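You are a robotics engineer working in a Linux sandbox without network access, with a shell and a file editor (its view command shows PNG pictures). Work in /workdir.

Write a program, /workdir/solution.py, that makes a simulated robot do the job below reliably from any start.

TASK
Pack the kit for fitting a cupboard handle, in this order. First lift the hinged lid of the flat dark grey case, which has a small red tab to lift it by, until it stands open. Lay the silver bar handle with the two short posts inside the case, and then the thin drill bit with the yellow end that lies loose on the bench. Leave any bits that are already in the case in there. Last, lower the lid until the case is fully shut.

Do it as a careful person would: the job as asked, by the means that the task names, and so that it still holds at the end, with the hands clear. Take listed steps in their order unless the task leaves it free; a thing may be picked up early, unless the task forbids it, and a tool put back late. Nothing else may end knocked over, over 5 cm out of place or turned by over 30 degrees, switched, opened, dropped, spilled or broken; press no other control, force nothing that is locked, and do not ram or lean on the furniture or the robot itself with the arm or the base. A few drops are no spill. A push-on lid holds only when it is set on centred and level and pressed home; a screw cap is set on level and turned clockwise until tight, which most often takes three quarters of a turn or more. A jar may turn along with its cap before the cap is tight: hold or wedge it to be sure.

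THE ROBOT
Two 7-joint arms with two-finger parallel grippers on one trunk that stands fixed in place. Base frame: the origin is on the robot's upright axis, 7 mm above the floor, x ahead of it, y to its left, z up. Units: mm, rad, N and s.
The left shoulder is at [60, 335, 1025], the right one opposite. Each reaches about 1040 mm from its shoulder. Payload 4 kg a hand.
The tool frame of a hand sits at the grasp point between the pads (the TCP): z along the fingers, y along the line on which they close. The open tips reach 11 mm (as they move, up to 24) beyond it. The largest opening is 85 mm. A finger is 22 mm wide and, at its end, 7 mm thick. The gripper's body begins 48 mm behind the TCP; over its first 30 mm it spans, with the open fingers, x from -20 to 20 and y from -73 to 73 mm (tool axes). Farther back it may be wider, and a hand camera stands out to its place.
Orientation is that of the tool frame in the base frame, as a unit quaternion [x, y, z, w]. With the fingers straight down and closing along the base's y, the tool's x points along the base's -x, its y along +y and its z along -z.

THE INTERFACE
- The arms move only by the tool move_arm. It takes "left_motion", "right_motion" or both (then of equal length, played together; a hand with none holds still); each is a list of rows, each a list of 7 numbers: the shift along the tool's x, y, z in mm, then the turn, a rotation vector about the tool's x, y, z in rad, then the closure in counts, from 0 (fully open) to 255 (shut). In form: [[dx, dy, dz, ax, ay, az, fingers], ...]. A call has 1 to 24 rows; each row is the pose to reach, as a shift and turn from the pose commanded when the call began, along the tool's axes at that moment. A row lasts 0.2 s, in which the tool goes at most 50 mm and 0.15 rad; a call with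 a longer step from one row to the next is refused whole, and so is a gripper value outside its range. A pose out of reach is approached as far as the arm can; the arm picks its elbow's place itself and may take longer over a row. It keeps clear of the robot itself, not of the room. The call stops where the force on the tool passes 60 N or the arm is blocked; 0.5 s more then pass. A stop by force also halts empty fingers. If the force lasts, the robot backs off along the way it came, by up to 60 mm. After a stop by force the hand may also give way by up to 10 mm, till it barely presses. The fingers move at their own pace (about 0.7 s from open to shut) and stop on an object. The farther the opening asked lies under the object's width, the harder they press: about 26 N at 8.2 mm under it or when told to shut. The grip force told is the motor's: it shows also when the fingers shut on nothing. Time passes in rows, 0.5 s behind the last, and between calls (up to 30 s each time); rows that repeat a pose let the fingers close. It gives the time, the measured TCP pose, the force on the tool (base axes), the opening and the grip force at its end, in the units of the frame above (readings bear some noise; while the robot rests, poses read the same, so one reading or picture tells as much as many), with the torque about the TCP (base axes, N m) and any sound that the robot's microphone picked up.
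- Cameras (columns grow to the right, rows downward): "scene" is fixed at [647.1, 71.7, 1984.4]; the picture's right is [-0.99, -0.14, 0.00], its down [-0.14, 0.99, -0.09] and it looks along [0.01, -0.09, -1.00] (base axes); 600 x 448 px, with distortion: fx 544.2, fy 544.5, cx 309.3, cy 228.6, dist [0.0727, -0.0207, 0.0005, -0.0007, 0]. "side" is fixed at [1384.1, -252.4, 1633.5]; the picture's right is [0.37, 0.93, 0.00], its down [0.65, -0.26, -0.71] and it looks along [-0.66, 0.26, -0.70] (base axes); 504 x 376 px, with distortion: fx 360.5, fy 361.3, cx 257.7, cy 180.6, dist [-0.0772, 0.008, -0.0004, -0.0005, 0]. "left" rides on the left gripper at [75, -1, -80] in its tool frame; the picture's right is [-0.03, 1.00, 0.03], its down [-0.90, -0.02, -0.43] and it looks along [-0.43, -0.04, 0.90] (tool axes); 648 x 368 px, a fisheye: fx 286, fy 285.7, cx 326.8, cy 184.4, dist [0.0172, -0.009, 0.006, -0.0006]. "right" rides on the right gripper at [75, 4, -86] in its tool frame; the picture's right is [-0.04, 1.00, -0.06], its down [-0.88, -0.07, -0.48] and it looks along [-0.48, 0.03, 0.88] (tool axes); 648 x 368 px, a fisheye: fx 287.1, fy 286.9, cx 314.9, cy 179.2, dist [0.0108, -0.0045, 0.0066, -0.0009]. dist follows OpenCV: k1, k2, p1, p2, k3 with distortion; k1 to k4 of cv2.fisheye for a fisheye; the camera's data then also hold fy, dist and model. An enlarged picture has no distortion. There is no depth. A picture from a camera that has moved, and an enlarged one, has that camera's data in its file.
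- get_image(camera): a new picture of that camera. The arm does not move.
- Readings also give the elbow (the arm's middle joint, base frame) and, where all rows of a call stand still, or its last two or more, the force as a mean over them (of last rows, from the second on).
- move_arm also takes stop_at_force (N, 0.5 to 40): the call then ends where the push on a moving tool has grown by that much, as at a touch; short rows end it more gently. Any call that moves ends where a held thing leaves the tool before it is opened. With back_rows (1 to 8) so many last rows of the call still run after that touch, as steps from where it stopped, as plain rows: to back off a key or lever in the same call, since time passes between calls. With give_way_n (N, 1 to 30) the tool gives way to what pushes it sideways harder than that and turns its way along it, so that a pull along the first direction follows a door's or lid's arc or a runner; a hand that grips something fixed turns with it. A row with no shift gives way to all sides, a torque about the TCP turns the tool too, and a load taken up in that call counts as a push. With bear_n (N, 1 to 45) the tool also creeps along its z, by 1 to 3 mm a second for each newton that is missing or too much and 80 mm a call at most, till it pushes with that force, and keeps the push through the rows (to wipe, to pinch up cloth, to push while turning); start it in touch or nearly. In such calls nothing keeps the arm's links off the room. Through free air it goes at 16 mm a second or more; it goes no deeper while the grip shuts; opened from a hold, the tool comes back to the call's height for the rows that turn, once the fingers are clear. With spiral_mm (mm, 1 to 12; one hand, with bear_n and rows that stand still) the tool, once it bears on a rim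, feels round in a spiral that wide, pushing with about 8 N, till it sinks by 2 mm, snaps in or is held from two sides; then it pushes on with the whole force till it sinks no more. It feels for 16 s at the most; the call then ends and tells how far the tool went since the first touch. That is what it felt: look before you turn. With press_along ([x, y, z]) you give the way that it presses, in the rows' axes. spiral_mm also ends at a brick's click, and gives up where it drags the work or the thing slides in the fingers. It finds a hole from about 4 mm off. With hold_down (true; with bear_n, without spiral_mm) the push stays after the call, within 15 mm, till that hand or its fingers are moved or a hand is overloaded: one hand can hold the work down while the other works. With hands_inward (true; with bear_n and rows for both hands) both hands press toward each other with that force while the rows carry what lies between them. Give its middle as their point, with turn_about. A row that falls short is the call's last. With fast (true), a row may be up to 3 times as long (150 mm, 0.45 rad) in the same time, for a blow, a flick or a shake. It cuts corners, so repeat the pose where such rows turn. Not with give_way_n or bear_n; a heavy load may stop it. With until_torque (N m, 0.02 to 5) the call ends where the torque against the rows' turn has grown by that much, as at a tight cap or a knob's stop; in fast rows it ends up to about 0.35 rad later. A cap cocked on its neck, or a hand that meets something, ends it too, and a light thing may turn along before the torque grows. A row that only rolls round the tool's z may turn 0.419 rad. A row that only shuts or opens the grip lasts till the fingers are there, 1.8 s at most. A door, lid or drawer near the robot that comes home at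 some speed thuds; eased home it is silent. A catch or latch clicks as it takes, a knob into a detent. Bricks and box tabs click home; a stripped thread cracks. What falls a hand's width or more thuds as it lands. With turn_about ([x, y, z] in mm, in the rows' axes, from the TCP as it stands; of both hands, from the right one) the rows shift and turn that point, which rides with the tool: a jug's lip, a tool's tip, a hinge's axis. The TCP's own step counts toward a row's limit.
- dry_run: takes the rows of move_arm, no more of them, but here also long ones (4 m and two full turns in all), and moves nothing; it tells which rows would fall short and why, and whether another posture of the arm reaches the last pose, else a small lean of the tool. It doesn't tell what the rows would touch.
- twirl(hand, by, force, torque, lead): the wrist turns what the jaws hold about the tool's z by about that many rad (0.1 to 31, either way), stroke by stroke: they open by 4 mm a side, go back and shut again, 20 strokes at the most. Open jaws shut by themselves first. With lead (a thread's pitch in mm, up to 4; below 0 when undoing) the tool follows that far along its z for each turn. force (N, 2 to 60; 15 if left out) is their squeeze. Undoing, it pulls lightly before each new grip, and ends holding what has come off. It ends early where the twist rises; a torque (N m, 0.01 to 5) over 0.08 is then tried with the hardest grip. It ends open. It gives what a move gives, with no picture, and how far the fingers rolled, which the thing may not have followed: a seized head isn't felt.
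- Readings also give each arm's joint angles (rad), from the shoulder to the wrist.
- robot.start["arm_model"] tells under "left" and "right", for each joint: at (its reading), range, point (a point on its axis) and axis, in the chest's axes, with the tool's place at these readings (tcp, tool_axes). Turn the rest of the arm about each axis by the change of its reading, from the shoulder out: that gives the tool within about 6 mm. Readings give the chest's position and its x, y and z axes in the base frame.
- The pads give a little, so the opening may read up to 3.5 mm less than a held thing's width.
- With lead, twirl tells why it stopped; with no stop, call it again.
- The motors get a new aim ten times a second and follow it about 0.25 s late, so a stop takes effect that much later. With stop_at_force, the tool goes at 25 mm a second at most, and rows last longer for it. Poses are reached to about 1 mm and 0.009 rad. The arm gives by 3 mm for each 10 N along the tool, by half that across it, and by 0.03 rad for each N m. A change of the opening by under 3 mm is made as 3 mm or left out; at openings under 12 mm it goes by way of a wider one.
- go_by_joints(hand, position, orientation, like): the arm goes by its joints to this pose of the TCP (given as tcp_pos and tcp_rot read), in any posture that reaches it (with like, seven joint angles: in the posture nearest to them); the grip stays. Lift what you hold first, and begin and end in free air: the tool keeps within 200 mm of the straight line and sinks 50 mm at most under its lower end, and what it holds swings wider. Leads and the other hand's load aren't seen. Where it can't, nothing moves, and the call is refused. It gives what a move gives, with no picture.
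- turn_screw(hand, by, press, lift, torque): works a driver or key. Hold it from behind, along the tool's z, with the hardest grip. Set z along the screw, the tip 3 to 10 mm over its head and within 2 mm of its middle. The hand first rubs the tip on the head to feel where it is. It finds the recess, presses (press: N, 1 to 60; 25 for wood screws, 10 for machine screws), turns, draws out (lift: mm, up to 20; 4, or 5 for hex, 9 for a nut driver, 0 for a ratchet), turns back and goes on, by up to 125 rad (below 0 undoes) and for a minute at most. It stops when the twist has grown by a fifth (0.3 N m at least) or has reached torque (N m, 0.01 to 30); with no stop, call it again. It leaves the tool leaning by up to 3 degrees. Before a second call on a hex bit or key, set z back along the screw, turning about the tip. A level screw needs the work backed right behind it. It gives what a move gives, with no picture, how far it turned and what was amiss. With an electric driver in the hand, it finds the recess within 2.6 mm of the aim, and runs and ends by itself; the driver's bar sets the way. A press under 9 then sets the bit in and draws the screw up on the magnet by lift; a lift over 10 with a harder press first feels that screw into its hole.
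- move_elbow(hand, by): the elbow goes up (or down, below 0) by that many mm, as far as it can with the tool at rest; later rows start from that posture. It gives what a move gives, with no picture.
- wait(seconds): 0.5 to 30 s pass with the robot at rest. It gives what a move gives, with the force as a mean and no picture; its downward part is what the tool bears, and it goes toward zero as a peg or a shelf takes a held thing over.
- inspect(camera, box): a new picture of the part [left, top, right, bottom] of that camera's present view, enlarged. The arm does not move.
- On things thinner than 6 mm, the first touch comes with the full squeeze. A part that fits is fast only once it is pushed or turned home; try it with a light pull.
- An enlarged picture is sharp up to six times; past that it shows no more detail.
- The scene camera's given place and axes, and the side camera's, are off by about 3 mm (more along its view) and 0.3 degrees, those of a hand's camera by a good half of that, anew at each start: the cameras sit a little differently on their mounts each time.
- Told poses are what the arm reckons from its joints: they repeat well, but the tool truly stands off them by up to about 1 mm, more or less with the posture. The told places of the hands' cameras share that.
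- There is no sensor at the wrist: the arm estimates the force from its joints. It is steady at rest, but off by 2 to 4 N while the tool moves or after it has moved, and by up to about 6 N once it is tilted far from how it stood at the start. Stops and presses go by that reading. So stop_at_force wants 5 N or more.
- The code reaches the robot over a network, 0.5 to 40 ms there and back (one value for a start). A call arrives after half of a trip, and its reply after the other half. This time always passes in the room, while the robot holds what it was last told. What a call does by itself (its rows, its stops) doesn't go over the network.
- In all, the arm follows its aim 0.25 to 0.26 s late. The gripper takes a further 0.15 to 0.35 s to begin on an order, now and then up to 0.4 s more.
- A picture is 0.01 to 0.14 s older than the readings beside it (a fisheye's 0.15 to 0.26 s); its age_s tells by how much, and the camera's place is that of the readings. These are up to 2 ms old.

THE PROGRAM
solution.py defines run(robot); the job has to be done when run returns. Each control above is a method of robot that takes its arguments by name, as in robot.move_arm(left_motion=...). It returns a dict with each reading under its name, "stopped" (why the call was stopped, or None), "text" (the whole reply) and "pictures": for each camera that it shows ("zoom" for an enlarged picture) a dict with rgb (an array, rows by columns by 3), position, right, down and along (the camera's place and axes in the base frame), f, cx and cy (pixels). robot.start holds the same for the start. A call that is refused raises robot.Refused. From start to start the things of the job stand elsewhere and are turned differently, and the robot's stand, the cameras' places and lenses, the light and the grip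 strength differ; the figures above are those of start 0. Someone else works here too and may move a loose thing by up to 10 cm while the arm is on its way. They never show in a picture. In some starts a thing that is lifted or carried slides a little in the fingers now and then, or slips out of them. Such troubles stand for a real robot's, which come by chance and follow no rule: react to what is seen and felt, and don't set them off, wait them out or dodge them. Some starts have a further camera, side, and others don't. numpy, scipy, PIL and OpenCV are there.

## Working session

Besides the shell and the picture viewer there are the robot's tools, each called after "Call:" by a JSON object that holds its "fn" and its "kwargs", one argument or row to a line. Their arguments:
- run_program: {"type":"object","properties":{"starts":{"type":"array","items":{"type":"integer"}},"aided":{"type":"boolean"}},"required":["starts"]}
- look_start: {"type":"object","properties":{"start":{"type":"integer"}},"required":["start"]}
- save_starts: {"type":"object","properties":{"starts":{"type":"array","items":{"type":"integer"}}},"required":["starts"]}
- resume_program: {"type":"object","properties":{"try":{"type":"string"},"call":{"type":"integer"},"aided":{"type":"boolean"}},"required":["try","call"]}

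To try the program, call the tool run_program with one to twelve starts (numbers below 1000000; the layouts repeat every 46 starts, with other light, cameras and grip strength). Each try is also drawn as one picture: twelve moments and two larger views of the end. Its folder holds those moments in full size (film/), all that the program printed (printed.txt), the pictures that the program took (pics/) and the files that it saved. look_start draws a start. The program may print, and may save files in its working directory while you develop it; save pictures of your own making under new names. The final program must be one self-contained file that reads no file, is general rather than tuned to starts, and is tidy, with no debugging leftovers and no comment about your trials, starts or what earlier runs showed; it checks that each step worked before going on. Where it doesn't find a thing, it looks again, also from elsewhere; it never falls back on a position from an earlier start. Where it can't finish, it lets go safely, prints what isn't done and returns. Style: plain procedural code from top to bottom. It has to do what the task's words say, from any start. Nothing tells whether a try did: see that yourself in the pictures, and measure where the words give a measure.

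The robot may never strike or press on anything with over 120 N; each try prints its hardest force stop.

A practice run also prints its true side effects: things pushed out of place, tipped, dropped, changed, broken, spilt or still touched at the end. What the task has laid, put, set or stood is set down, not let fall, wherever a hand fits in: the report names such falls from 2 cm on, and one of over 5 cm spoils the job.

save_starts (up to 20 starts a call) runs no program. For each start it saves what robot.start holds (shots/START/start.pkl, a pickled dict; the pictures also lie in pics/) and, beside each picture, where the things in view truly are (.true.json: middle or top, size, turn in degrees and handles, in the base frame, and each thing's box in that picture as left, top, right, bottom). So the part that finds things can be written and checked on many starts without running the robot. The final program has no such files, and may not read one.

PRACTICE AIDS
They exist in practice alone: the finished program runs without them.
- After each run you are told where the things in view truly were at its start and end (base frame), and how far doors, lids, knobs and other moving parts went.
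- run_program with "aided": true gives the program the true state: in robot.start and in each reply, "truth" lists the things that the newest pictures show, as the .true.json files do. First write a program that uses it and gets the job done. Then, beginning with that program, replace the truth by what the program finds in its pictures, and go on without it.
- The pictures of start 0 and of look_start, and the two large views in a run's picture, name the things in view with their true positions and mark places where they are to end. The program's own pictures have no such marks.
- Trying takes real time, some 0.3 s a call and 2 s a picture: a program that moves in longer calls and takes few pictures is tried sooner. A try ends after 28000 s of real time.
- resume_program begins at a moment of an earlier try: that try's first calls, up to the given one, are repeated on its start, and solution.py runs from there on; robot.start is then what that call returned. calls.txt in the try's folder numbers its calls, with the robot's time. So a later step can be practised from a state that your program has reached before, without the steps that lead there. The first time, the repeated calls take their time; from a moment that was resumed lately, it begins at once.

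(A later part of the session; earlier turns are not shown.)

```bash
cd /workdir; cat src/c_map.py src/d_things.py src/e_arm.py
```

```text
CELL, MAP_CORNER, MAP_SHAPE = 5.0, np.array([0.0, -1300.0]), (280, 520)


def map_points(height):
    cells = np.stack(np.indices(MAP_SHAPE), -1) * CELL + MAP_CORNER
    return np.dstack([cells, np.full(MAP_SHAPE, height)])


def read_map(layer, points):
    cell = np.clip(np.rint((points[..., :2] - MAP_CORNER) / CELL).astype(int), 0, np.subtract(MAP_SHAPE, 1))
    return layer[cell[..., 0], cell[..., 1]]


def box_distance(points, low, high):
    gap = np.maximum(np.subtract(low, points), np.subtract(points, high))
    return np.linalg.norm(np.maximum(gap, 0), axis=-1) + np.minimum(gap.max(-1), 0)


def off_case(case, points):
    return box_distance(to_own(case, points)[..., :2], [-CASE_FRONT, -CASE_END], [CASE_FRONT, CASE_END])


def top_view(picture, points):
    uv = project(picture, points).astype(np.float32)
    return cv2.remap(picture["rgb"], uv, None, cv2.INTER_LINEAR)


def bare_bench(pictures, case):
    """Two maps on which the cameras agree: the bench top, and its part that bears nothing but the case."""
    points = map_points(case[2])
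    away = off_case(case, points)
    strange, edge, count = np.zeros((3,) + MAP_SHAPE)
    for picture in pictures:
        rgb = cv2.GaussianBlur(top_view(picture, points).astype(np.float32), (0, 0), 0.8) + 10
        tone = np.log(np.dstack([rgb.sum(-1), rgb[..., 0] / rgb[..., 1], rgb[..., 0] / rgb[..., 2]]))
        tone /= [0.2, 0.07, 0.17]
        ring = tone[(away > 30) & (away < 220) & (rgb.sum(-1) > 250)]
        if len(ring) < 300:
            continue
        wood = np.median(ring[ring[:, 0] >= np.percentile(ring[:, 0], 25)], 0)
        grain = np.cov(ring[np.linalg.norm(ring - wood, axis=1) < 1.3].T)
        lit = ndimage.binary_erosion(tone[..., 0] > wood[0] - 5.5, iterations=4)
        tone = (tone - wood) @ np.linalg.cholesky(np.linalg.inv(np.eye(3) + 12 * grain))
        ray = picture["position"] - points
        shows = lit & (np.minimum(away, off_case(case, points + ray * CASE_TOP / ray[..., 2:])) > 24)
        strange += shows * np.minimum(np.linalg.norm(tone, axis=-1), 2.2)
        edge += shows * np.minimum(np.linalg.norm(np.dstack(np.gradient(tone, axis=(0, 1))), axis=-1), 0.5)
        count += shows
    parts, _ = ndimage.label(ndimage.binary_opening((strange < count) & (edge < 0.24 * count), np.ones((4, 4))))
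    bare = parts == np.bincount(parts[(parts > 0) & (away < 200)]).argmax()
    top = np.zeros(MAP_SHAPE, np.uint8)
    cv2.fillConvexPoly(top, cv2.convexHull(np.argwhere(bare)[:, ::-1].astype(np.int32)), 1)
    at_tab = np.linalg.norm(points - to_base(case, [CASE_FRONT, 0, 0]), axis=-1) < 60
    at_case = at_tab | (away < np.where(count > 0, 28, 80))
    covered = ndimage.binary_opening((strange >= 1.3 * count) & ~at_case, np.ones((3, 3)))
    return top > 0, (top > 0) & ~covered



# The handle's own x runs along its bar, with the posts toward +y; the bit's runs from its head along its shank.
THINGS = {
    "handle": {"width": 12.0, "boxes": [([-85, -6], [0, 6]), ([0, -6], [85, 6]), ([-71, 6], [-61, 32]), ([61, 6], [71, 32])]},
    "bit": {"width": 16.0, "boxes": [([-17, -8], [17, 8]), ([17, -2.5], [60, 2.5]), ([60, -2.5], [103, 2.5])]},
}
FINE_CELL = 2.0


def off_parts(name, points):
    return np.array([box_distance(points[..., :2], low, high) for low, high in THINGS[name]["boxes"]])


def footprint(name):
    """Points that cover a thing, whether it is a little smaller or larger than drawn."""
    points = combinations(np.arange(-110, 111, 5), np.arange(-35, 36, 7), [0])
    return points[np.min([off_parts(name, points / size) for size in (0.9, 1, 1.1)], (0, 1)) < 0.5]


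def kit_distance(job, but=None):
    """A map of the distance to the things that are still to be packed."""
    distances = [off_parts(name, to_own(pose, map_points(0))).min(0) for name, pose in job["kit"].items() if name != but]
    return np.min([np.full(MAP_SHAPE, 1000.0), *distances], 0).clip(0)


def standing_out(picture, frame, half_size):
    """Two fine maps round a pose: how much each cell differs from its wider surroundings, and how yellow it is."""
    x, y = (np.arange(-half, half + 1, FINE_CELL / 2) for half in half_size)
    view = top_view(picture, to_base(frame, combinations(x, y, [0])).reshape(len(x), -1, 3))
    view = cv2.GaussianBlur(view, (0, 0), 0.7)[::2, ::2].copy()
    near, wide = (np.log(layer + np.float32(25)) for layer in (view, cv2.medianBlur(view, 25)))
    red, green, blue = np.moveaxis(near - wide, -1, 0)
    difference = np.linalg.norm([green / 0.3, (red - green) / 0.14, (red - blue) / 0.3], axis=0)
    yellow = np.minimum(green - 0.7 * red - 0.3 * blue, (near[..., 0] - near[..., 2]) / 2)
    return np.tanh(ndimage.grey_closing(difference, 2)**2), yellow


def thing_pattern(name):
    """Points on and round a thing, and weights that set each part against its flanks and each end against its beyond."""
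    points = combinations(np.arange(-126, 127, FINE_CELL), np.arange(-24, 49, FINE_CELL), [0])
    away = off_parts(name, points)
    nearest = away == away.min(0)
    inside, outside = list(nearest & (away < 0)), list(nearest & (away > 3) & (away < 12))
    on_axis = abs(points[:, 1]) < 3
    for end in (-1, 1):
        inside.append(on_axis & (away.min(0) < 0) & (end * points[:, 0] > 0))
        outside.append(on_axis & (away.min(0) > 3) & (away.min(0) < 20) & (end * points[:, 0] > 0))
    weights = np.array([inside, outside])
    used = weights.any((0, 1))
    return points[used], weights[..., used] / weights.sum(-1, keepdims=True)


def likely_places(shows, name):
    """Maps of how well a thing's pattern fits at each cell, and of the yaw at which it does."""
    points, (inside, outside) = thing_pattern(name)
    best, best_yaw = np.zeros((2,) + shows.shape)
    for yaw in np.radians(np.arange(0, 360, 4)):
        kernel = np.zeros((129, 129), np.float32)
        cells = np.rint(apply(spin(2, yaw), points) / FINE_CELL).astype(int) + 64
        np.add.at(kernel, (cells[:, 0], cells[:, 1]), (inside - 1.5 * outside).mean(0))
        score = cv2.filter2D(shows, -1, cv2.GaussianBlur(kernel, (0, 0), 0.6))
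        best, best_yaw = np.maximum(score, best), np.where(score > best, yaw, best_yaw)
    return best, best_yaw


def match_thing(job, picture, name, near, radius):
    """The likeliest poses of a thing within this radius of a point and at its height, each with its match."""
    half = FINE_CELL * (radius // FINE_CELL) + 130
    corner = np.r_[near[:3] - [half, half, 0], 0]
    shows, yellow = standing_out(picture, np.r_[near[:3] + THINGS[name]["width"] / 2 * UP, 0], (half, half))
    score, yaws = likely_places(shows, name)
    cells = np.argwhere(score == ndimage.maximum_filter(score, 9))
    places = cells * FINE_CELL + corner[:2]
    cells = cells[(np.linalg.norm(places - near[:2], axis=1) < radius) & (read_map(job["to edge"], places) > 0)]
    points, (inside, outside) = thing_pattern(name)
    random = np.random.default_rng(0)
    found = []
    for cell in sorted(map(tuple, cells), key=lambda cell: -score[cell])[:6]:
        guess = np.r_[np.multiply(cell, FINE_CELL), 0, yaws[cell], 1]
        for spread in (3, 2, 1, 0.5, 0):
            tries = guess + random.normal(size=(100, 5)) * spread * [1, 1, 0, 0.01, 0.015]
            spots = to_base(tries[:, None], points * tries[:, None, 4:].clip(0.9, 1.15))
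            spots = np.moveaxis(spots[..., :2], -1, 0) / FINE_CELL
            contrast = ndimage.map_coordinates(shows, spots, order=1) @ (inside - outside).T
            guess = tries[np.argsort(-contrast.sum(1))[:6]].mean(0)
        match = (contrast.mean() + contrast.min()) / 2
        if name == "bit":
            head = ndimage.map_coordinates(yellow, spots[:, 0, off_parts(name, points)[0] < 6], order=1)
            match -= 3 * max(0.1 - np.percentile(head, 95), 0)
        found.append((match, guess[:4] + corner))
    return sorted(found, key=lambda entry: -entry[0])


def case_contents(picture, case):
    """A fine map of the case's floor, from 0 where it is bare to 1 where something lies."""
    shows = standing_out(picture, case + [0, 0, CASE_FLOOR + 8, 0], CASE_INSIDE)[0]
    cells = np.dstack([*np.indices(shows.shape) * FINE_CELL - CASE_INSIDE[:, None, None], np.full(shows.shape, CASE_FLOOR + 8)])
    ray = to_own(case, picture["position"]) - cells
    for height in (CASE_FLOOR, CASE_RIM):
        crossing = cells + ray * (height - cells[..., 2:]) / ray[..., 2:]
        shows = shows * (abs(crossing[..., :2]) < CASE_INSIDE - 6).all(-1)
    return ndimage.gaussian_filter(ndimage.grey_closing(shows, 5), 0.7)


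def lies_inside(case, name, pose):
    points = to_own(case, to_base(pose, footprint(name)))
    return (abs(points[:, :2]) < CASE_INSIDE + 7).all()

# ---------------------------------------------------------------- arm model
# A tool pose is a 4 x 4 matrix. A posture is seven joint angles, counted alike for both arms.

UPPER_ARM, FOREARM, WRIST_TO_TCP = 420.8, 314.3, 309.5
JOINT_SIGNS = {"left": np.array([-1, 1, 1, 1, 1, 1, 1]), "right": np.array([1, 1, -1, 1, -1, 1, -1])}
SHOULDER = {"left": np.array([60.0, 330.0, 1025.0]), "right": np.array([60.0, -330.0, 1025.0])}
OUTWARD = {"left": 1, "right": -1}
FINGER_HALF_WIDTH = 11.0
SHOULDER_TORQUE, ARM_WEIGHTS = 34000.0, (17.8, 20.7, 10.6)


def tool_pose(rotation, position):
    shape = np.broadcast_shapes(rotation.shape[:-2], position.shape[:-1])
    pose = np.zeros(shape + (4, 4))
    pose[..., :3, :3], pose[..., :3, 3], pose[..., 3, 3] = rotation, position, 1
    return pose


def tool_at(pose, grasp):
    """The tool pose that has this grasp on a thing with this pose."""
    return tool_pose(spin(2, pose[..., 3]), pose[..., :3]) @ grasp


def shifted(tool, by):
    return tool_pose(tool[..., :3, :3], tool[..., :3, 3] + by)


def drawn_back(tool, by):
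    return shifted(tool, -by * tool[..., :3, 2])


def tool_distance(a, b):
    return np.linalg.norm((a - b)[..., :3, :] * [100, 100, 100, 1], axis=(-1, -2))


def tip_reach(opening):
    return np.interp(opening, [0, 20, 35, 50, 70, 85], [24, 24, 23, 21, 16.5, 11])


def posture_for(hand, tool):
    """The elbow-up posture for a tool pose; a stretched one where the pose is too far."""
    wrist = drawn_back(tool, WRIST_TO_TCP)[..., :3, 3] - SHOULDER[hand]
    bearing = np.arctan2(wrist[..., 1], wrist[..., 0])
    elbow = np.arccos(np.clip(((wrist**2).sum(-1) - UPPER_ARM**2 - FOREARM**2) / (2 * UPPER_ARM * FOREARM), -1, 1))
    lean = (np.arctan2(np.hypot(wrist[..., 0], wrist[..., 1]), wrist[..., 2])
            - np.arctan2(FOREARM * np.sin(elbow), UPPER_ARM + FOREARM * np.cos(elbow)))
    m = spin(1, -lean - elbow) @ spin(2, -bearing) @ tool[..., :3, :3]
    twist, bend = np.arctan2(m[..., 1, 2], m[..., 0, 2]), np.arccos(np.clip(m[..., 2, 2], -1, 1))
    roll = np.arctan2(-m[..., 2, 1], m[..., 2, 0])
    return np.stack([bearing, lean, 0 * lean, elbow, twist, bend, roll], -1)


def arm_places(hand, posture):
    """The elbow, the wrist and the tool pose of a posture."""
    q = np.moveaxis(posture, -1, 0)
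    upper = spin(2, q[0]) @ spin(1, q[1])
    lower = upper @ spin(2, q[2]) @ spin(1, q[3])
    rotation = lower @ spin(2, q[4]) @ spin(1, q[5]) @ spin(2, q[6] + np.pi)
    elbow = SHOULDER[hand] + UPPER_ARM * upper[..., 2]
    wrist = elbow + FOREARM * lower[..., 2]
    return elbow, wrist, tool_pose(rotation, wrist + WRIST_TO_TCP * rotation[..., 2])


def ease(job, hand, tool):
    """How far (rad) a tool pose keeps from the arm's limits and from the unseen room beside the work."""
    bearing, _, _, elbow, twist, bend, roll = np.moveaxis(posture_for(hand, tool), -1, 0)
    return np.min([job["sector"][hand] + 0.3 - OUTWARD[hand] * bearing, elbow - 0.3, 2.45 - elbow,
                   2.7 - abs(twist), bend - 0.3, 2.0 - bend, 2.85 - abs(roll)], 0)


def spare_lift(hand, tool):
    """The upward force left to the tool while the shoulder bears the weights at the elbow, the wrist and the tool."""
    posture = posture_for(hand, tool)
    ahead = apply(spin(2, posture[..., 0]), [1, 0, 0])
    levers = [((point - SHOULDER[hand]) * ahead).sum(-1) for point in (*arm_places(hand, posture)[:2], tool[..., :3, 3])]
    return (SHOULDER_TORQUE - np.tensordot(ARM_WEIGHTS, levers, 1)) / np.maximum(levers[2], 1)


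def hand_balls(tool, opening):
    """Balls (x, y, z, radius) that cover the hand, less its finger pads."""
    balls = [(0, 0, -72, 34), (0, 0, -112, 42), (0, 0, -152, 48), (0, 0, -205, 48), (0, 0, -255, 48),
             (0, 0, -WRIST_TO_TCP, 58), (-35, 0, -98, 29), (80, 0, -98, 28), (50, 0, -112, 24)]
    for s in (-1, 1):
        balls += [(0, s * (opening / 2 + 12), tip_reach(opening) - 46, 20), (0, s * (opening / 4 + 28), -46, 21),
                  (0, s * 47, -70, 24), (55, s * 25, -148, 30)]
    balls = np.array(balls)
    centres = balls[:, :3] @ np.swapaxes(tool[..., :3, :3], -1, -2) + tool[..., None, :3, 3]
    return np.concatenate([centres, np.broadcast_to(balls[:, 3:], centres.shape[:-1] + (1,))], -1)


def arm_balls(hand, posture, opening):
    elbow, wrist, tool = arm_places(hand, posture)
    centres = np.stack([elbow + (end - elbow) * t for end in (wrist, SHOULDER[hand]) for t in (0.2, 0.4, 0.6, 0.8)]
                       + [elbow], -2)
    links = np.concatenate([centres, np.full(centres.shape[:-1] + (1,), 68.0)], -1)
    return np.concatenate([hand_balls(tool, opening), links], -2)


def ball_gap(these, those):
    apart = np.linalg.norm(these[..., :, None, :3] - those[..., None, :, :3], axis=-1)
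    return (apart - these[..., :, None, 3] - those[..., None, :, 3]).min((-1, -2))
```

```bash
cd /workdir; cat src/f_plan.py src/g_move.py
```

```text
# ---------------------------------------------------------------- planning
# A grasp is a tool pose in the frame of the thing that it takes.

PINCH = np.array([CASE_FRONT + 7, 0.0, CASE_RIM])
LAST_PITCHES = np.radians([-23, -28, -34, -42])
CLUTTER_HEIGHT = 45.0
STANDOFF = 70.0
CARRY_HEIGHT = 48.0
LIKELY_SPOTS = {"handle": [(43, -10, 90)], "bit": [(0, 96, -90), (45, 90, 180)]}


def case_gap(balls, case, lid_angle):
    """How far these balls keep from the case and its lid."""
    own = to_own(case[..., None, :], balls[..., :3])
    base = box_distance(own, [-CASE_FRONT, -CASE_END, -50], [CASE_FRONT, CASE_END, CASE_RIM])
    own = lid_point(own, -np.asarray(lid_angle)[..., None])
    lid = box_distance(own, [-CASE_FRONT, -CASE_END, CASE_RIM], [CASE_FRONT, CASE_END, CASE_TOP])
    tab = box_distance(own, [0, -TAB_WIDTH / 2, CASE_RIM], [CASE_FRONT + TAB_LENGTH, TAB_WIDTH / 2, CASE_TOP])
    return (np.min([base, lid, tab], 0) - balls[..., 3]).min(-1)


def bench_gap(job, balls):
    """How far these balls keep from the bench and from what lies about on it."""
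    height = balls[..., 2] - job["case"][2]
    tools = np.hypot(read_map(job["to clutter"], balls), np.maximum(height - CLUTTER_HEIGHT, 0))
    kit = np.hypot(read_map(job["to kit"], balls), np.maximum(height - 16, 0))
    return (np.min([height, tools, kit], 0) - balls[..., 3]).min(-1)


def tab_grasp(pitch, skew, flip):
    """Pinching the shut tab by its sides; a pitch below 0 leans the hand over the lid."""
    level = spin(1, np.pi + pitch)
    outward, inward = -level[..., 0], level[..., 2]
    depth = np.where(pitch < 0, inward @ [TAB_LENGTH, 0, CASE_RIM - CASE_TOP] + 3, 0)
    root = [CASE_FRONT, 0, 0] + np.where(pitch < 0, CASE_TOP, CASE_RIM - 3)[..., None] * UP
    tips = root + (FINGER_HALF_WIDTH + 2) * outward + (depth + TAB_WIDTH / 2 * abs(np.sin(skew)))[..., None] * inward
    rotation = level @ spin(0, skew) @ spin(2, flip)
    grip_line = 10 + TAB_WIDTH / 2 * abs(np.sin(skew))[..., None]
    return tool_pose(rotation, tips - grip_line * inward - (tip_reach(TAB_WIDTH) - grip_line) * rotation[..., 2])


def swung(grasp, lid_angle, last_pitch):
    """The grasp on the tab at another angle of the lid.

    The tab pivots between the pads only until the lid is steep; after that their friction would drag the case along.
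    """
    pivot = LID_OPEN + last_pitch - np.arctan2(-grasp[..., 0, 2], -grasp[..., 2, 2])
    turn = spin(1, pivot * np.minimum(lid_angle / LID_STEEP, 1) - lid_angle)
    return tool_pose(turn @ grasp[..., :3, :3], lid_point(PINCH, lid_angle) + apply(turn, grasp[..., :3, 3] - PINCH))


def brace_grasp(bearing):
    """Shut fingertips against the front wall, under the tab."""
    rotation = spin(2, bearing) @ spin(1, np.radians(180 + 62))
    top_corner = apply(rotation, [FINGER_HALF_WIDTH, 0, tip_reach(0)])
    return tool_pose(rotation, [CASE_FRONT, 0, 26] - top_corner + 7 * abs(np.sin(bearing))[..., None] * [1, 0, 0])


def approach_ease(job, hand, tool):
    return np.minimum(ease(job, hand, tool), ease(job, hand, drawn_back(tool, STANDOFF)))


def way_ease(job, hand, tools):
    """The least ease along ways of tool poses; below 0 where a joint would have to pass through its end."""
    jumps = abs(np.diff(posture_for(hand, tools), axis=-2)).max((-1, -2), initial=0)
    return np.where(jumps < 1, ease(job, hand, tools).min(-1), -1)


def strain(room):
    """A cost that grows as the room to a limit shrinks, and is endless beyond it."""
    return np.where(room > 0, 4 * np.maximum(0.25 - room, 0), np.inf)


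def lid_options(job, hand, cases):
    """For each pose of the case: the ways to pinch the tab and to brace the wall, and what each costs."""
    angles = np.radians(combinations([-5, -15, -25, -35, -45], [-15, 0, 15], [0, 180]))
    bearings = np.radians(np.arange(-30, 31, 10))
    pinches, braces = tab_grasp(*angles.T), brace_grasp(bearings)
    pinch_cost = strain(approach_ease(job, hand, tool_at(cases[:, None], pinches)))
    lift = spare_lift(hand, tool_at(cases[:, None], pinches))
    pinch_cost += abs(angles[:, 0] + 0.4) + 4 * abs(angles[:, 1]) + (job["catch force"] / np.maximum(lift, 1))**4
    pinch_cost[ease(job, hand, tool_at(cases[:, None], swung(pinches, LID_OPEN, LAST_PITCHES[0]))) < 0] = np.inf
    brace_cost = 2 * abs(bearings)
    for back in (0, 50):
        tool = tool_at(cases[:, None], shifted(braces, [back, 0, 0]))
        clear = bench_gap(job, hand_balls(tool, 0)) > 2
        brace_cost = brace_cost + strain(np.where(clear, ease(job, OTHER[hand], tool), -1)) / 2
    return pinches, pinch_cost, braces, brace_cost


def plan_lid(job, case):
    """Which hand lifts the tab and how, while the other holds the case down against its catch."""
    plans = []
    lid_angles = np.linspace(0, LID_OPEN, 11)
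    for hand in HANDS:
        pinches, pinch_cost, braces, brace_cost = lid_options(job, hand, case[None])
        if np.isinf(brace_cost).all():
            continue
        helper = arm_balls(OTHER[hand], posture_for(OTHER[hand], tool_at(case, braces)), 0)
        for i in np.flatnonzero(np.isfinite(pinch_cost[0])):
            apart = ball_gap(arm_balls(hand, posture_for(hand, tool_at(case, pinches[i])), TAB_WIDTH), helper)
            pair_cost = brace_cost[0] + strain((apart - 6) / 100)
            arcs = tool_at(case, swung(pinches[i], lid_angles, LAST_PITCHES[:, None]))
            room = np.minimum(way_ease(job, hand, arcs), ease(job, hand, drawn_back(arcs[:, -1], 45)))
            clear = case_gap(hand_balls(arcs, TAB_WIDTH), case, lid_angles).min(1) > 3
            arc_cost = strain(np.where(clear, room, -1)) + 10 * (LAST_PITCHES - LAST_PITCHES[-1])**2
            plans.append({"cost": pinch_cost[0, i] + pair_cost.min() + arc_cost.min(), "hand": hand, "pinch": pinches[i],
                          "brace": braces[pair_cost.argmin()], "last pitch": LAST_PITCHES[arc_cost.argmin()]})
    return cheapest(plans)


def cheapest(plans):
    return min((p for p in plans if p and np.isfinite(p["cost"])), key=lambda p: p["cost"], default=None)


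def pick_options(job, hand, pose):
    """The grasps with which this hand reaches a slim thing that lies along its own x, and what each costs."""
    pitch, skew, flip = np.radians(combinations(np.arange(-50, 51, 10), [-8, 0, 8], [0, 180])).T
    rotation = spin(0, skew) @ spin(1, np.pi + pitch) @ spin(2, flip)
    tips = np.column_stack([-7 * np.clip(2 * pitch, -1, 1), 0 * pitch,
                            FINGER_HALF_WIDTH * abs(np.sin(pitch)) + 14 * abs(np.sin(skew))])
    grasps = tool_pose(rotation, tips - tip_reach(0) * rotation[..., 2])
    tools = tool_at(pose, grasps)
    room = np.minimum(approach_ease(job, hand, tools), ease(job, hand, shifted(tools, CARRY_HEIGHT * UP)))
    balls = hand_balls(grasps, 40)
    cost = strain(np.where((balls[..., 2] - balls[..., 3]).min(1) > 12, room, -1)) + pitch**2 + 5 * abs(skew)
    return grasps[np.isfinite(cost)], cost[np.isfinite(cost)]


def packing_cost(job, cases):
    """For each pose of the case, how hard it is to bring the loose things into it."""
    total = np.zeros(len(cases))
    for name, pose in job["kit"].items():
        best = np.full(len(cases), np.inf)
        for hand in HANDS:
            grasps, cost = pick_options(job, hand, pose)
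            if not len(grasps):
                continue
            free = case_gap(hand_balls(tool_at(pose, grasps), 45), cases[:, None], LID_OPEN) > 15
            for x, y, degrees in LIKELY_SPOTS[name]:
                inside = tool_at(np.array([x, y, CASE_FLOOR, np.radians(degrees)]), grasps)
                fits = case_gap(hand_balls(inside, 20), np.zeros(4), LID_OPEN) > -8
                room = ease(job, hand, shifted(tool_at(cases[:, None], inside), CARRY_HEIGHT * UP)) - 0.05
                best = np.minimum(best, (cost + strain(np.where(free & fits, room, -1))).min(1))
        behind_lid = to_own(cases, pose[:3])[:, 0] < -CASE_FRONT
        total += np.minimum(best, 8) + 2 * behind_lid
    return total


def standing_room(job, cases):
    """How far (mm) the case keeps from the things on the bench and from its edge, which only the ends may overhang."""
    spots = combinations(np.linspace(-CASE_FRONT, CASE_FRONT, 6), np.linspace(-CASE_END, CASE_END, 9), [0])
    spots = np.vstack([spots, combinations([CASE_FRONT + 25], [-35, 0, 35], [0])])
    to_things = read_map(np.minimum(job["to clutter"], job["to kit"]), to_base(cases[..., None, :], spots))
    to_edge = read_map(job["to edge"], to_base(cases[..., None, :], spots.clip(-CASE_FRONT - 15, CASE_FRONT + 15)))
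    return np.minimum(to_things, to_edge).min(-1)


def ways_between(start, goal, reach):
    """Ways of two straight legs, turning either way round, the shortest first; and their lengths."""
    detours = np.random.default_rng(0).uniform([-reach, -reach, 0, -0.5], [reach, reach, 0, 0.5], (50, 4))
    detours[0] = 0
    turn = wrap(goal[3] - start[3])
    ways = []
    for whole in (turn, turn - np.copysign(2 * np.pi, turn)):
        end = np.r_[goal[:3], start[3] + whole]
        middles = (start + end) / 2 + detours * [1, 1, 1, whole]
        ways.append(np.concatenate([np.linspace(start, middles, 12, False), np.linspace(middles, end, 13)]))
    ways = np.concatenate(ways, 1).swapaxes(0, 1)
    lengths = np.linalg.norm(np.diff(ways, axis=1) * [1, 1, 1, 150], axis=-1).sum(1)
    return ways[np.argsort(lengths)], np.sort(lengths)


def plan_slide(job, way):
    """One grasp on the tab that holds while the shut case slides through these poses."""
    pitch, skew, flip = np.radians(combinations(np.arange(-40, 21, 10), [-15, -8, 0, 8, 15], [0, 180])).T
    grasps = tab_grasp(pitch, skew, flip)
    tools = tool_at(way, grasps[:, None])
    clear = case_gap(hand_balls(grasps, 70), np.zeros(4), 0.0) > 0
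    plans = []
    for hand in HANDS:
        room = np.minimum(way_ease(job, hand, tools), approach_ease(job, hand, tools[:, [0, -1]]).min(1))
        cost = strain(np.where(clear, room, -1)) + 2 * (pitch + 0.15)**2 + 5 * abs(skew)
        plans.append({"cost": cost.min(), "hand": hand, "pinch": grasps[cost.argmin()], "way": way})
    return cheapest(plans)


def plan_way(job, start, goal):
    """A way for the case that touches nothing, with a grasp that lasts along it."""
    ways, lengths = ways_between(start, goal, 120)
    wanted = np.minimum(standing_room(job, np.array([start, goal])), 24)[:, None]
    from_ends = np.linalg.norm((ways[:, None] - ways[:, [0, -1], None]) * [1, 1, 1, 150], axis=-1)
    short = np.minimum((wanted + 0.1 * from_ends).min(1), 24) - standing_room(job, ways)
    costs = lengths / 200 + 0.15 * np.maximum(short.max(1), 0) + np.where(short.max(1) > 10, np.inf, 0)
    for i in np.argsort(costs)[:4]:
        plan = np.isfinite(costs[i]) and plan_slide(job, ways[i])
        if plan:
            return {**plan, "cost": plan["cost"] + costs[i]}
    return None


def work_places(job):
    """Poses of the case on the free bench at which both hands can work on it, the best first."""
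    here = job["case"]
    cases = here + combinations(np.arange(-480, 481, 24), np.arange(-600, 601, 24), [0], np.radians(np.arange(-180, 180, 12)))
    tabs = to_base(cases, PINCH)
    cases = cases[np.all([np.linalg.norm(tabs - SHOULDER[hand], axis=1) < 1000 for hand in HANDS], 0)]
    cases = cases[read_map(job["to edge"], cases) > CASE_FRONT]
    cases = np.vstack([here, cases[standing_room(job, cases) > 22]])
    costs = []
    for hand in HANDS:
        _, pinch_cost, _, brace_cost = lid_options(job, hand, cases)
        costs.append(pinch_cost.min(1) + brace_cost.min(1))
    cost = np.min(costs, 0)
    cases, cost = cases[np.isfinite(cost)], cost[np.isfinite(cost)]
    packing = packing_cost(job, cases)
    travel = np.linalg.norm((cases - here) * [1, 1, 1, 150], axis=1)
    bound = cost + packing + travel / 200 + (travel > 0)
    return [(cases[i], packing[i], bound[i]) for i in np.argsort(bound)]


def plan_work_place(job):
    """Where to work on the case, and how to slide it there unless it can stay."""
    best = None
    for case, packing, bound in work_places(job)[:150]:
        if best and best["cost"] < bound + 0.3:
            break
        lid = plan_lid(job, case)
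        move = lid and ({"cost": -1} if (case == job["case"]).all() else plan_way(job, job["case"], case))
        if move:
            best = cheapest([best, {**move, "cost": move["cost"] + 1 + lid["cost"] + packing}])
    return best


def plan_press(job, points):
    """Shut fingertips on each of these points in turn, leaning no more than the reach needs."""
    lean, flip = np.radians(combinations(np.arange(0, 51, 5), [0, 90, -90])).T
    plans = []
    for hand in HANDS:
        toward = SHOULDER[hand] - points[0]
        rotation = spin(2, np.arctan2(toward[1], toward[0])) @ spin(1, np.pi + lean) @ spin(2, flip)
        corner = np.column_stack([-FINGER_HALF_WIDTH * np.cos(flip), 7 * np.sin(flip), 0 * flip]) * (lean > 0)[:, None]
        tools = tool_pose(rotation, points[:, None] - apply(rotation, corner + [0, 0, tip_reach(0)]))
        room = np.minimum(approach_ease(job, hand, tools), ease(job, hand, shifted(tools, 40 * UP))).min(0)
        clear = case_gap(hand_balls(tools, 0), job["case"], job["lid"]).min(0) > (10 if job["lid"] else 0)
        cost = strain(np.where(clear, room, -1)) + lean + abs(flip)
        plans.append({"cost": cost.min(), "hand": hand, "tools": tools[:, cost.argmin()]})
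    return cheapest(plans)


def plan_view(job, point, distance, along, hands=HANDS):
    """A tool pose from which the hand's camera looks down on a point, its wide side along this yaw."""
    lean, roll = np.radians(combinations(np.arange(0, 61, 10), np.arange(-150, 151, 30))).T
    plans = []
    for hand in hands:
        toward = SHOULDER[hand] - point
        rotation = spin(2, np.arctan2(toward[1], toward[0])) @ spin(1, np.pi + lean) @ spin(2, roll)
        tools = tool_pose(rotation, point - apply(rotation, [30, 0, distance]))
        sight = apply(rotation, unit(np.array([-45, 0, distance + 80])))
        clear = case_gap(hand_balls(tools, 85), job["case"], job["lid"]) > 25
        askew = abs(rotation[..., 1] @ [-np.sin(along), np.cos(along), 0])
        cost = strain(np.where(clear, ease(job, hand, tools), -1)) + 3 * np.arccos(-sight[:, 2]) + askew
        plans.append({"cost": cost.min() + (hand not in job["out"]), "hand": hand, "tool": tools[cost.argmin()]})
    return cheapest(plans)


def spots_in_case(job, name):
    """Places for a thing in the case's frame, a few for each yaw, and how much it would meet the contents there."""
    body = footprint(name)
    fingers = combinations([-12, 0, 12], np.outer([-1, 1], THINGS[name]["width"] / 2 + np.array([3, 7, 11])).ravel(), [0])
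    thin = ndimage.gaussian_filter(job["contents"], 1)
    thick = ndimage.gaussian_filter(ndimage.grey_opening(job["contents"], 7)**2, 2.5)
    spots, costs = [], []
    for yaw in np.radians(np.arange(0, 360, 15)):
        poses = combinations(np.arange(-3, 52, 3), np.arange(-100, 101, 4), [CASE_FLOOR], [yaw])
        cost = -0.004 * poses[:, 0]
        for part, thin_cost, thick_cost in ((body, 1, 10), (fingers, 2, 1)):
            points = to_base(poses[:, None], part)[..., :2]
            cells = np.moveaxis((points + CASE_INSIDE) / FINE_CELL, -1, 0)
            on_thin, on_thick = (ndimage.map_coordinates(layer, cells, order=1) for layer in (thin, thick))
            to_wall = (CASE_INSIDE - abs(points)).min((1, 2))
            cost += 5 * on_thin.mean(1) + thin_cost * on_thin.max(1) + thick_cost * on_thick.max(1)
            cost += strain((to_wall - 3.5) / 30)
        for tried in job["blocked spots"]:
            cost += 5 * (np.linalg.norm((poses - tried) * [1, 1, 0, 50], axis=1) < 15)
        for zone in (poses[:, 1] < -40, abs(poses[:, 1]) <= 40, poses[:, 1] > 40):
            for row in (poses[:, 0] < 43, poses[:, 0] > 43):
                best = np.where(zone & row, cost, np.inf)
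                if np.isfinite(best.min()):
                    spots.append(poses[best.argmin()])
                    costs.append(best.min())
    good = np.array(costs) < min(costs) + 2.5
    return np.array(spots)[good], np.array(costs)[good]


def plan_carry(job, name, hand, grasp, goal, detour, rise):
    """A way that keeps over the free bench and clear of the lid, this much over the lowest one that clears the rim."""
    lifted = np.array([job["kit"][name], goal])
    lifted[:, 2] = job["case"][2] + CARRY_HEIGHT
    ways, lengths = ways_between(*lifted, detour)
    ways[:, 1:-1, 2] += rise
    tools = tool_at(ways, grasp)
    load = to_base(ways[:, :, None], footprint(name)[::3] + 8 * UP)
    load = np.concatenate([load, np.full(load.shape[:-1] + (1,), 8.0)], -1)
    gap = np.minimum(case_gap(hand_balls(tools, 20), job["case"], job["lid"]), 2.5 * case_gap(load, job["case"], job["lid"]))
    room = np.where(gap.min(1) > 0, way_ease(job, hand, tools) + 0.05, -1)
    hazard = np.maximum(110 - read_map(job["to edge"], ways), 0) + np.maximum(50 - read_map(job["to clutter"], ways), 0)
    cost = lengths / 500 + rise / 20 + strain(room) + (np.maximum(30 - gap, 0)**2 / 60 + hazard / 10).mean(1)
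    return {"cost": cost.min(), "hand": hand, "grasp": grasp, "way": ways[cost.argmin()]}


def plan_transfer(job, name):
    """Which hand takes a thing, how, and where it lays it in the case."""
    pose, case = job["kit"][name], job["case"]
    spots, spot_cost = spots_in_case(job, name)
    goals = np.column_stack([to_base(case, spots[:, :3]), case[3] + spots[:, 3]])
    options = []
    for hand in HANDS:
        for grasp, grasp_cost in zip(*pick_options(job, hand, pose)):
            tool = tool_at(pose, grasp)
            if case_gap(hand_balls(np.array([tool, drawn_back(tool, STANDOFF)]), 35), case, job["lid"]).min() < -6:
                continue
            tools = tool_at(goals, grasp)
            gap = case_gap(hand_balls(tools, 20), case, job["lid"])
            room = np.minimum(approach_ease(job, hand, tools), ease(job, hand, shifted(tools, CARRY_HEIGHT * UP)))
            costs = grasp_cost + spot_cost + strain(room) + strain((gap + 8) / 60)
            options += [(costs[i], hand, grasp, i) for i in np.flatnonzero(np.isfinite(costs))]
    best = None
    for detour, rise in ((200, 0), (400, 0), (200, 190)):
        for cost, hand, grasp, i in sorted(options, key=lambda option: option[0])[:60]:
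            if best and best["cost"] < cost + detour / 130 + rise / 20:
                break
            plan = plan_carry(job, name, hand, grasp, goals[i], detour, rise)
            best = cheapest([best, {**plan, "cost": cost + plan["cost"], "spot": spots[i]}])
    return best


def plan_draw(job, name):
    """Where fingertips can draw a far thing over free bench, so that a hand can then take it."""
    pose = job["case"] if name == "case" else job["kit"][name]
    length, heading = combinations(np.arange(40, 301, 20), np.radians(np.arange(0, 360, 15))).T
    goals = pose + np.column_stack([np.cos(heading), np.sin(heading), 0 * length, 0 * length]) * length[:, None]
    ways = np.linspace(pose, goals, 12, axis=1)
    if name == "case":
        room = standing_room(job, ways)
    else:
        points = to_base(ways[:, :, None], footprint(name))
        room = np.min([read_map(job["to clutter"], points), read_map(job["to edge"], points),
                       read_map(kit_distance(job, but=name), points), off_case(job["case"], points) - 20], 0).min(-1)
    plans = []
    for i in np.flatnonzero((room.min(1) >= min(room[0, 0] - 5, 15)) & (room[:, -1] > 25)):
        if name == "case":
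            later = plan_slide(job, goals[i:i + 1])
            later = later["cost"] if later else np.inf
            spot = 30 * unit(goals[i, :3] - pose[:3]) + CASE_TOP * UP
        else:
            later = packing_cost({**job, "kit": {name: goals[i]}}, job["case"][None])[0]
            spot = 3 * unit((pose[:3] - goals[i, :3])) + THINGS[name]["width"] * UP
        press = later < 8 and plan_press(job, ways[i, :, :3] + spot)
        if press:
            plans.append({**press, "cost": press["cost"] + 2 * later + length[i] / 150, "goal": goals[i]})
    return cheapest(plans)


# ---------------------------------------------------------------- moving

def call(job, control, **arguments):
    reply = getattr(job["robot"], control)(**arguments)
    job["reading"].update(reply)
    return reply


def photo(job, camera):
    return call(job, "get_image", camera=camera)["pictures"][camera]


def close_up(job, camera, picture, point):
    """An enlarged picture of what lies round a point, from the fixed camera that took this picture."""
    corners = project(picture, point + combinations([-130, 130], [-130, 130], [0]))
    box = np.clip([corners.min(0), corners.max(0)], 0, picture["rgb"].shape[1::-1])
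    if (box[1] - box[0]).min() < 20:
        return picture
    return call(job, "inspect", camera=camera, box=box.ravel().astype(int).tolist())["pictures"]["zoom"]


def reading(job, hand, name):
    return np.array(job["reading"][f"{hand}_{name}"], float)


def tool_now(job, hand):
    return tool_pose(Rotation.from_quat(reading(job, hand, "tcp_rot")).as_matrix(), reading(job, hand, "tcp_pos"))


def posture_now(job, hand):
    return JOINT_SIGNS[hand] * reading(job, hand, "joint angles")


def motion_row(job, hand, start, tool):
    change = np.linalg.inv(start) @ tool
    closure = round(3 * (85 - job["opening"][hand]))
    return np.r_[change[:3, 3], Rotation.from_matrix(change[:3, :3]).as_rotvec(), closure].tolist()


def move(job, hand, tools, step=25.0, **options):
    """Move in straight lines through these tool poses; False if the robot stopped or fell short on the way."""
    path = [tool_now(job, hand)]
    for tool in tools:
        last = path[-1]
        shift, turn = tool[:3, 3] - last[:3, 3], Rotation.from_matrix(last[:3, :3].T @ tool[:3, :3]).as_rotvec()
        count = int(max(np.linalg.norm(shift), 220 * np.linalg.norm(turn)) / step) + 1
        path += [tool_pose(last[:3, :3] @ Rotation.from_rotvec(turn * t).as_matrix(), last[:3, 3] + shift * t)
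                 for t in np.linspace(0, 1, count + 1)[1:]]
    for first in range(1, len(path), 24):
        stage = path[first:first + 24]
        rows = [motion_row(job, hand, path[first - 1], tool) for tool in stage]
        if "bear_n" in options:
            options["press_along"] = (-UP @ path[first - 1][:3, :3]).tolist()
        stopped = call(job, "move_arm", **{f"{hand}_motion": rows}, **options)["stopped"]
        if stopped or tool_distance(tool_now(job, hand), stage[-1]) > 25:
            return False
    return True


def nudge(job, shifts, count=1):
    """Shift the aims of one hand or both, together."""
    motions = {}
    for hand, shift in shifts.items():
        tool = tool_now(job, hand)
        motions[f"{hand}_motion"] = [motion_row(job, hand, tool, shifted(tool, shift * t))
                                     for t in np.linspace(0, 1, count + 1)[1:]]
    return not call(job, "move_arm", **motions)["stopped"]


def grip(job, hand, opening):
    """Ask for an opening; gives the one that the fingers reached."""
    if opening != job["opening"][hand]:
        job["opening"][hand] = opening
        nudge(job, {hand: np.zeros(3)})
    return reading(job, hand, "opening")


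def swing_joints(job, hand, goal, splits=3):
    """Go to a posture by the joints, in shorter stages where the robot refuses a long one."""
    tool = arm_places(hand, goal)[2]
    try:
        return not call(job, "go_by_joints", hand=hand, position=tool[:3, 3].tolist(),
                        orientation=Rotation.from_matrix(tool[:3, :3]).as_quat().tolist(),
                        like=(JOINT_SIGNS[hand] * goal).tolist())["stopped"]
    except job["robot"].Refused:
        if not splits:
            return move(job, hand, [tool])
    middle = (posture_now(job, hand) + goal) / 2
    return swing_joints(job, hand, middle, splits - 1) and swing_joints(job, hand, goal, splits - 1)


def fly(job, hand, goal):
    """Take an empty hand through free air to a posture, raising the arm as far as that needs."""
    start = posture_now(job, hand)
    other = arm_balls(OTHER[hand], posture_now(job, OTHER[hand]), 60)
    opening = job["opening"][hand]
    routes = []
    for first, last in combinations([0, 0.15, 0.35, 0.6], [0, 0.15, 0.35, 0.6]):
        raised = [q - by * np.eye(7)[1] for q, by in ((start, first), (goal, last)) if by and q[1] - by > -0.3]
        stops = [start, *raised, goal]
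        path = np.vstack([np.linspace(a, b, 25) for a, b in zip(stops, stops[1:])])
        tools = arm_places(hand, path)[2]
        tips = np.stack([tools @ [0, s * (opening / 2 + 5), 10, 1] for s in (-1, 1)], 1) * [1, 1, 1, 16]
        balls = np.concatenate([arm_balls(hand, path, opening), tips], 1)
        gap = np.min([case_gap(balls, job["case"], job["lid"]), bench_gap(job, balls), ball_gap(balls, other)], 0)
        from_ends = np.linalg.norm(tools[:, None, :3, 3] - tools[[0, -1], :3, 3], axis=-1)
        wanted = np.minimum((gap[[0, -1]] - 5 + 0.1 * from_ends).min(1), 40)
        routes.append({"cost": max((wanted - gap).max(), 0) + 3 * len(raised) + 5 * (first + last), "stops": stops[1:]})
    return all(swing_joints(job, hand, stop) for stop in cheapest(routes)["stops"])


def park(job, hand):
    """Fold an arm up beside its shoulder, clear of the work."""
    if hand in job["out"]:
        go = fly if "to clutter" in job else swing_joints
        go(job, hand, np.array([job["rest"][hand], -0.2, 0, 1.65, 0, 1.65, 0]))
        job["out"].discard(hand)


def reach_out(job, hand, tool, opening, alone=True):
    if alone:
        park(job, OTHER[hand])
    job["out"].add(hand)
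    arrived = fly(job, hand, posture_for(hand, tool))
    grip(job, hand, opening)
    return arrived


def touch_down(job, hand, tool, above, below):
    """Lower the tool onto something near this pose; gives how far over the pose it touched, or None."""
    if not move(job, hand, [shifted(tool, above * UP)], step=15):
        return None
    move(job, hand, [shifted(tool, -below * UP)], step=3, stop_at_force=7)
    return tool_now(job, hand)[2, 3] - tool[2, 3] if job["reading"]["stopped"] else None
```

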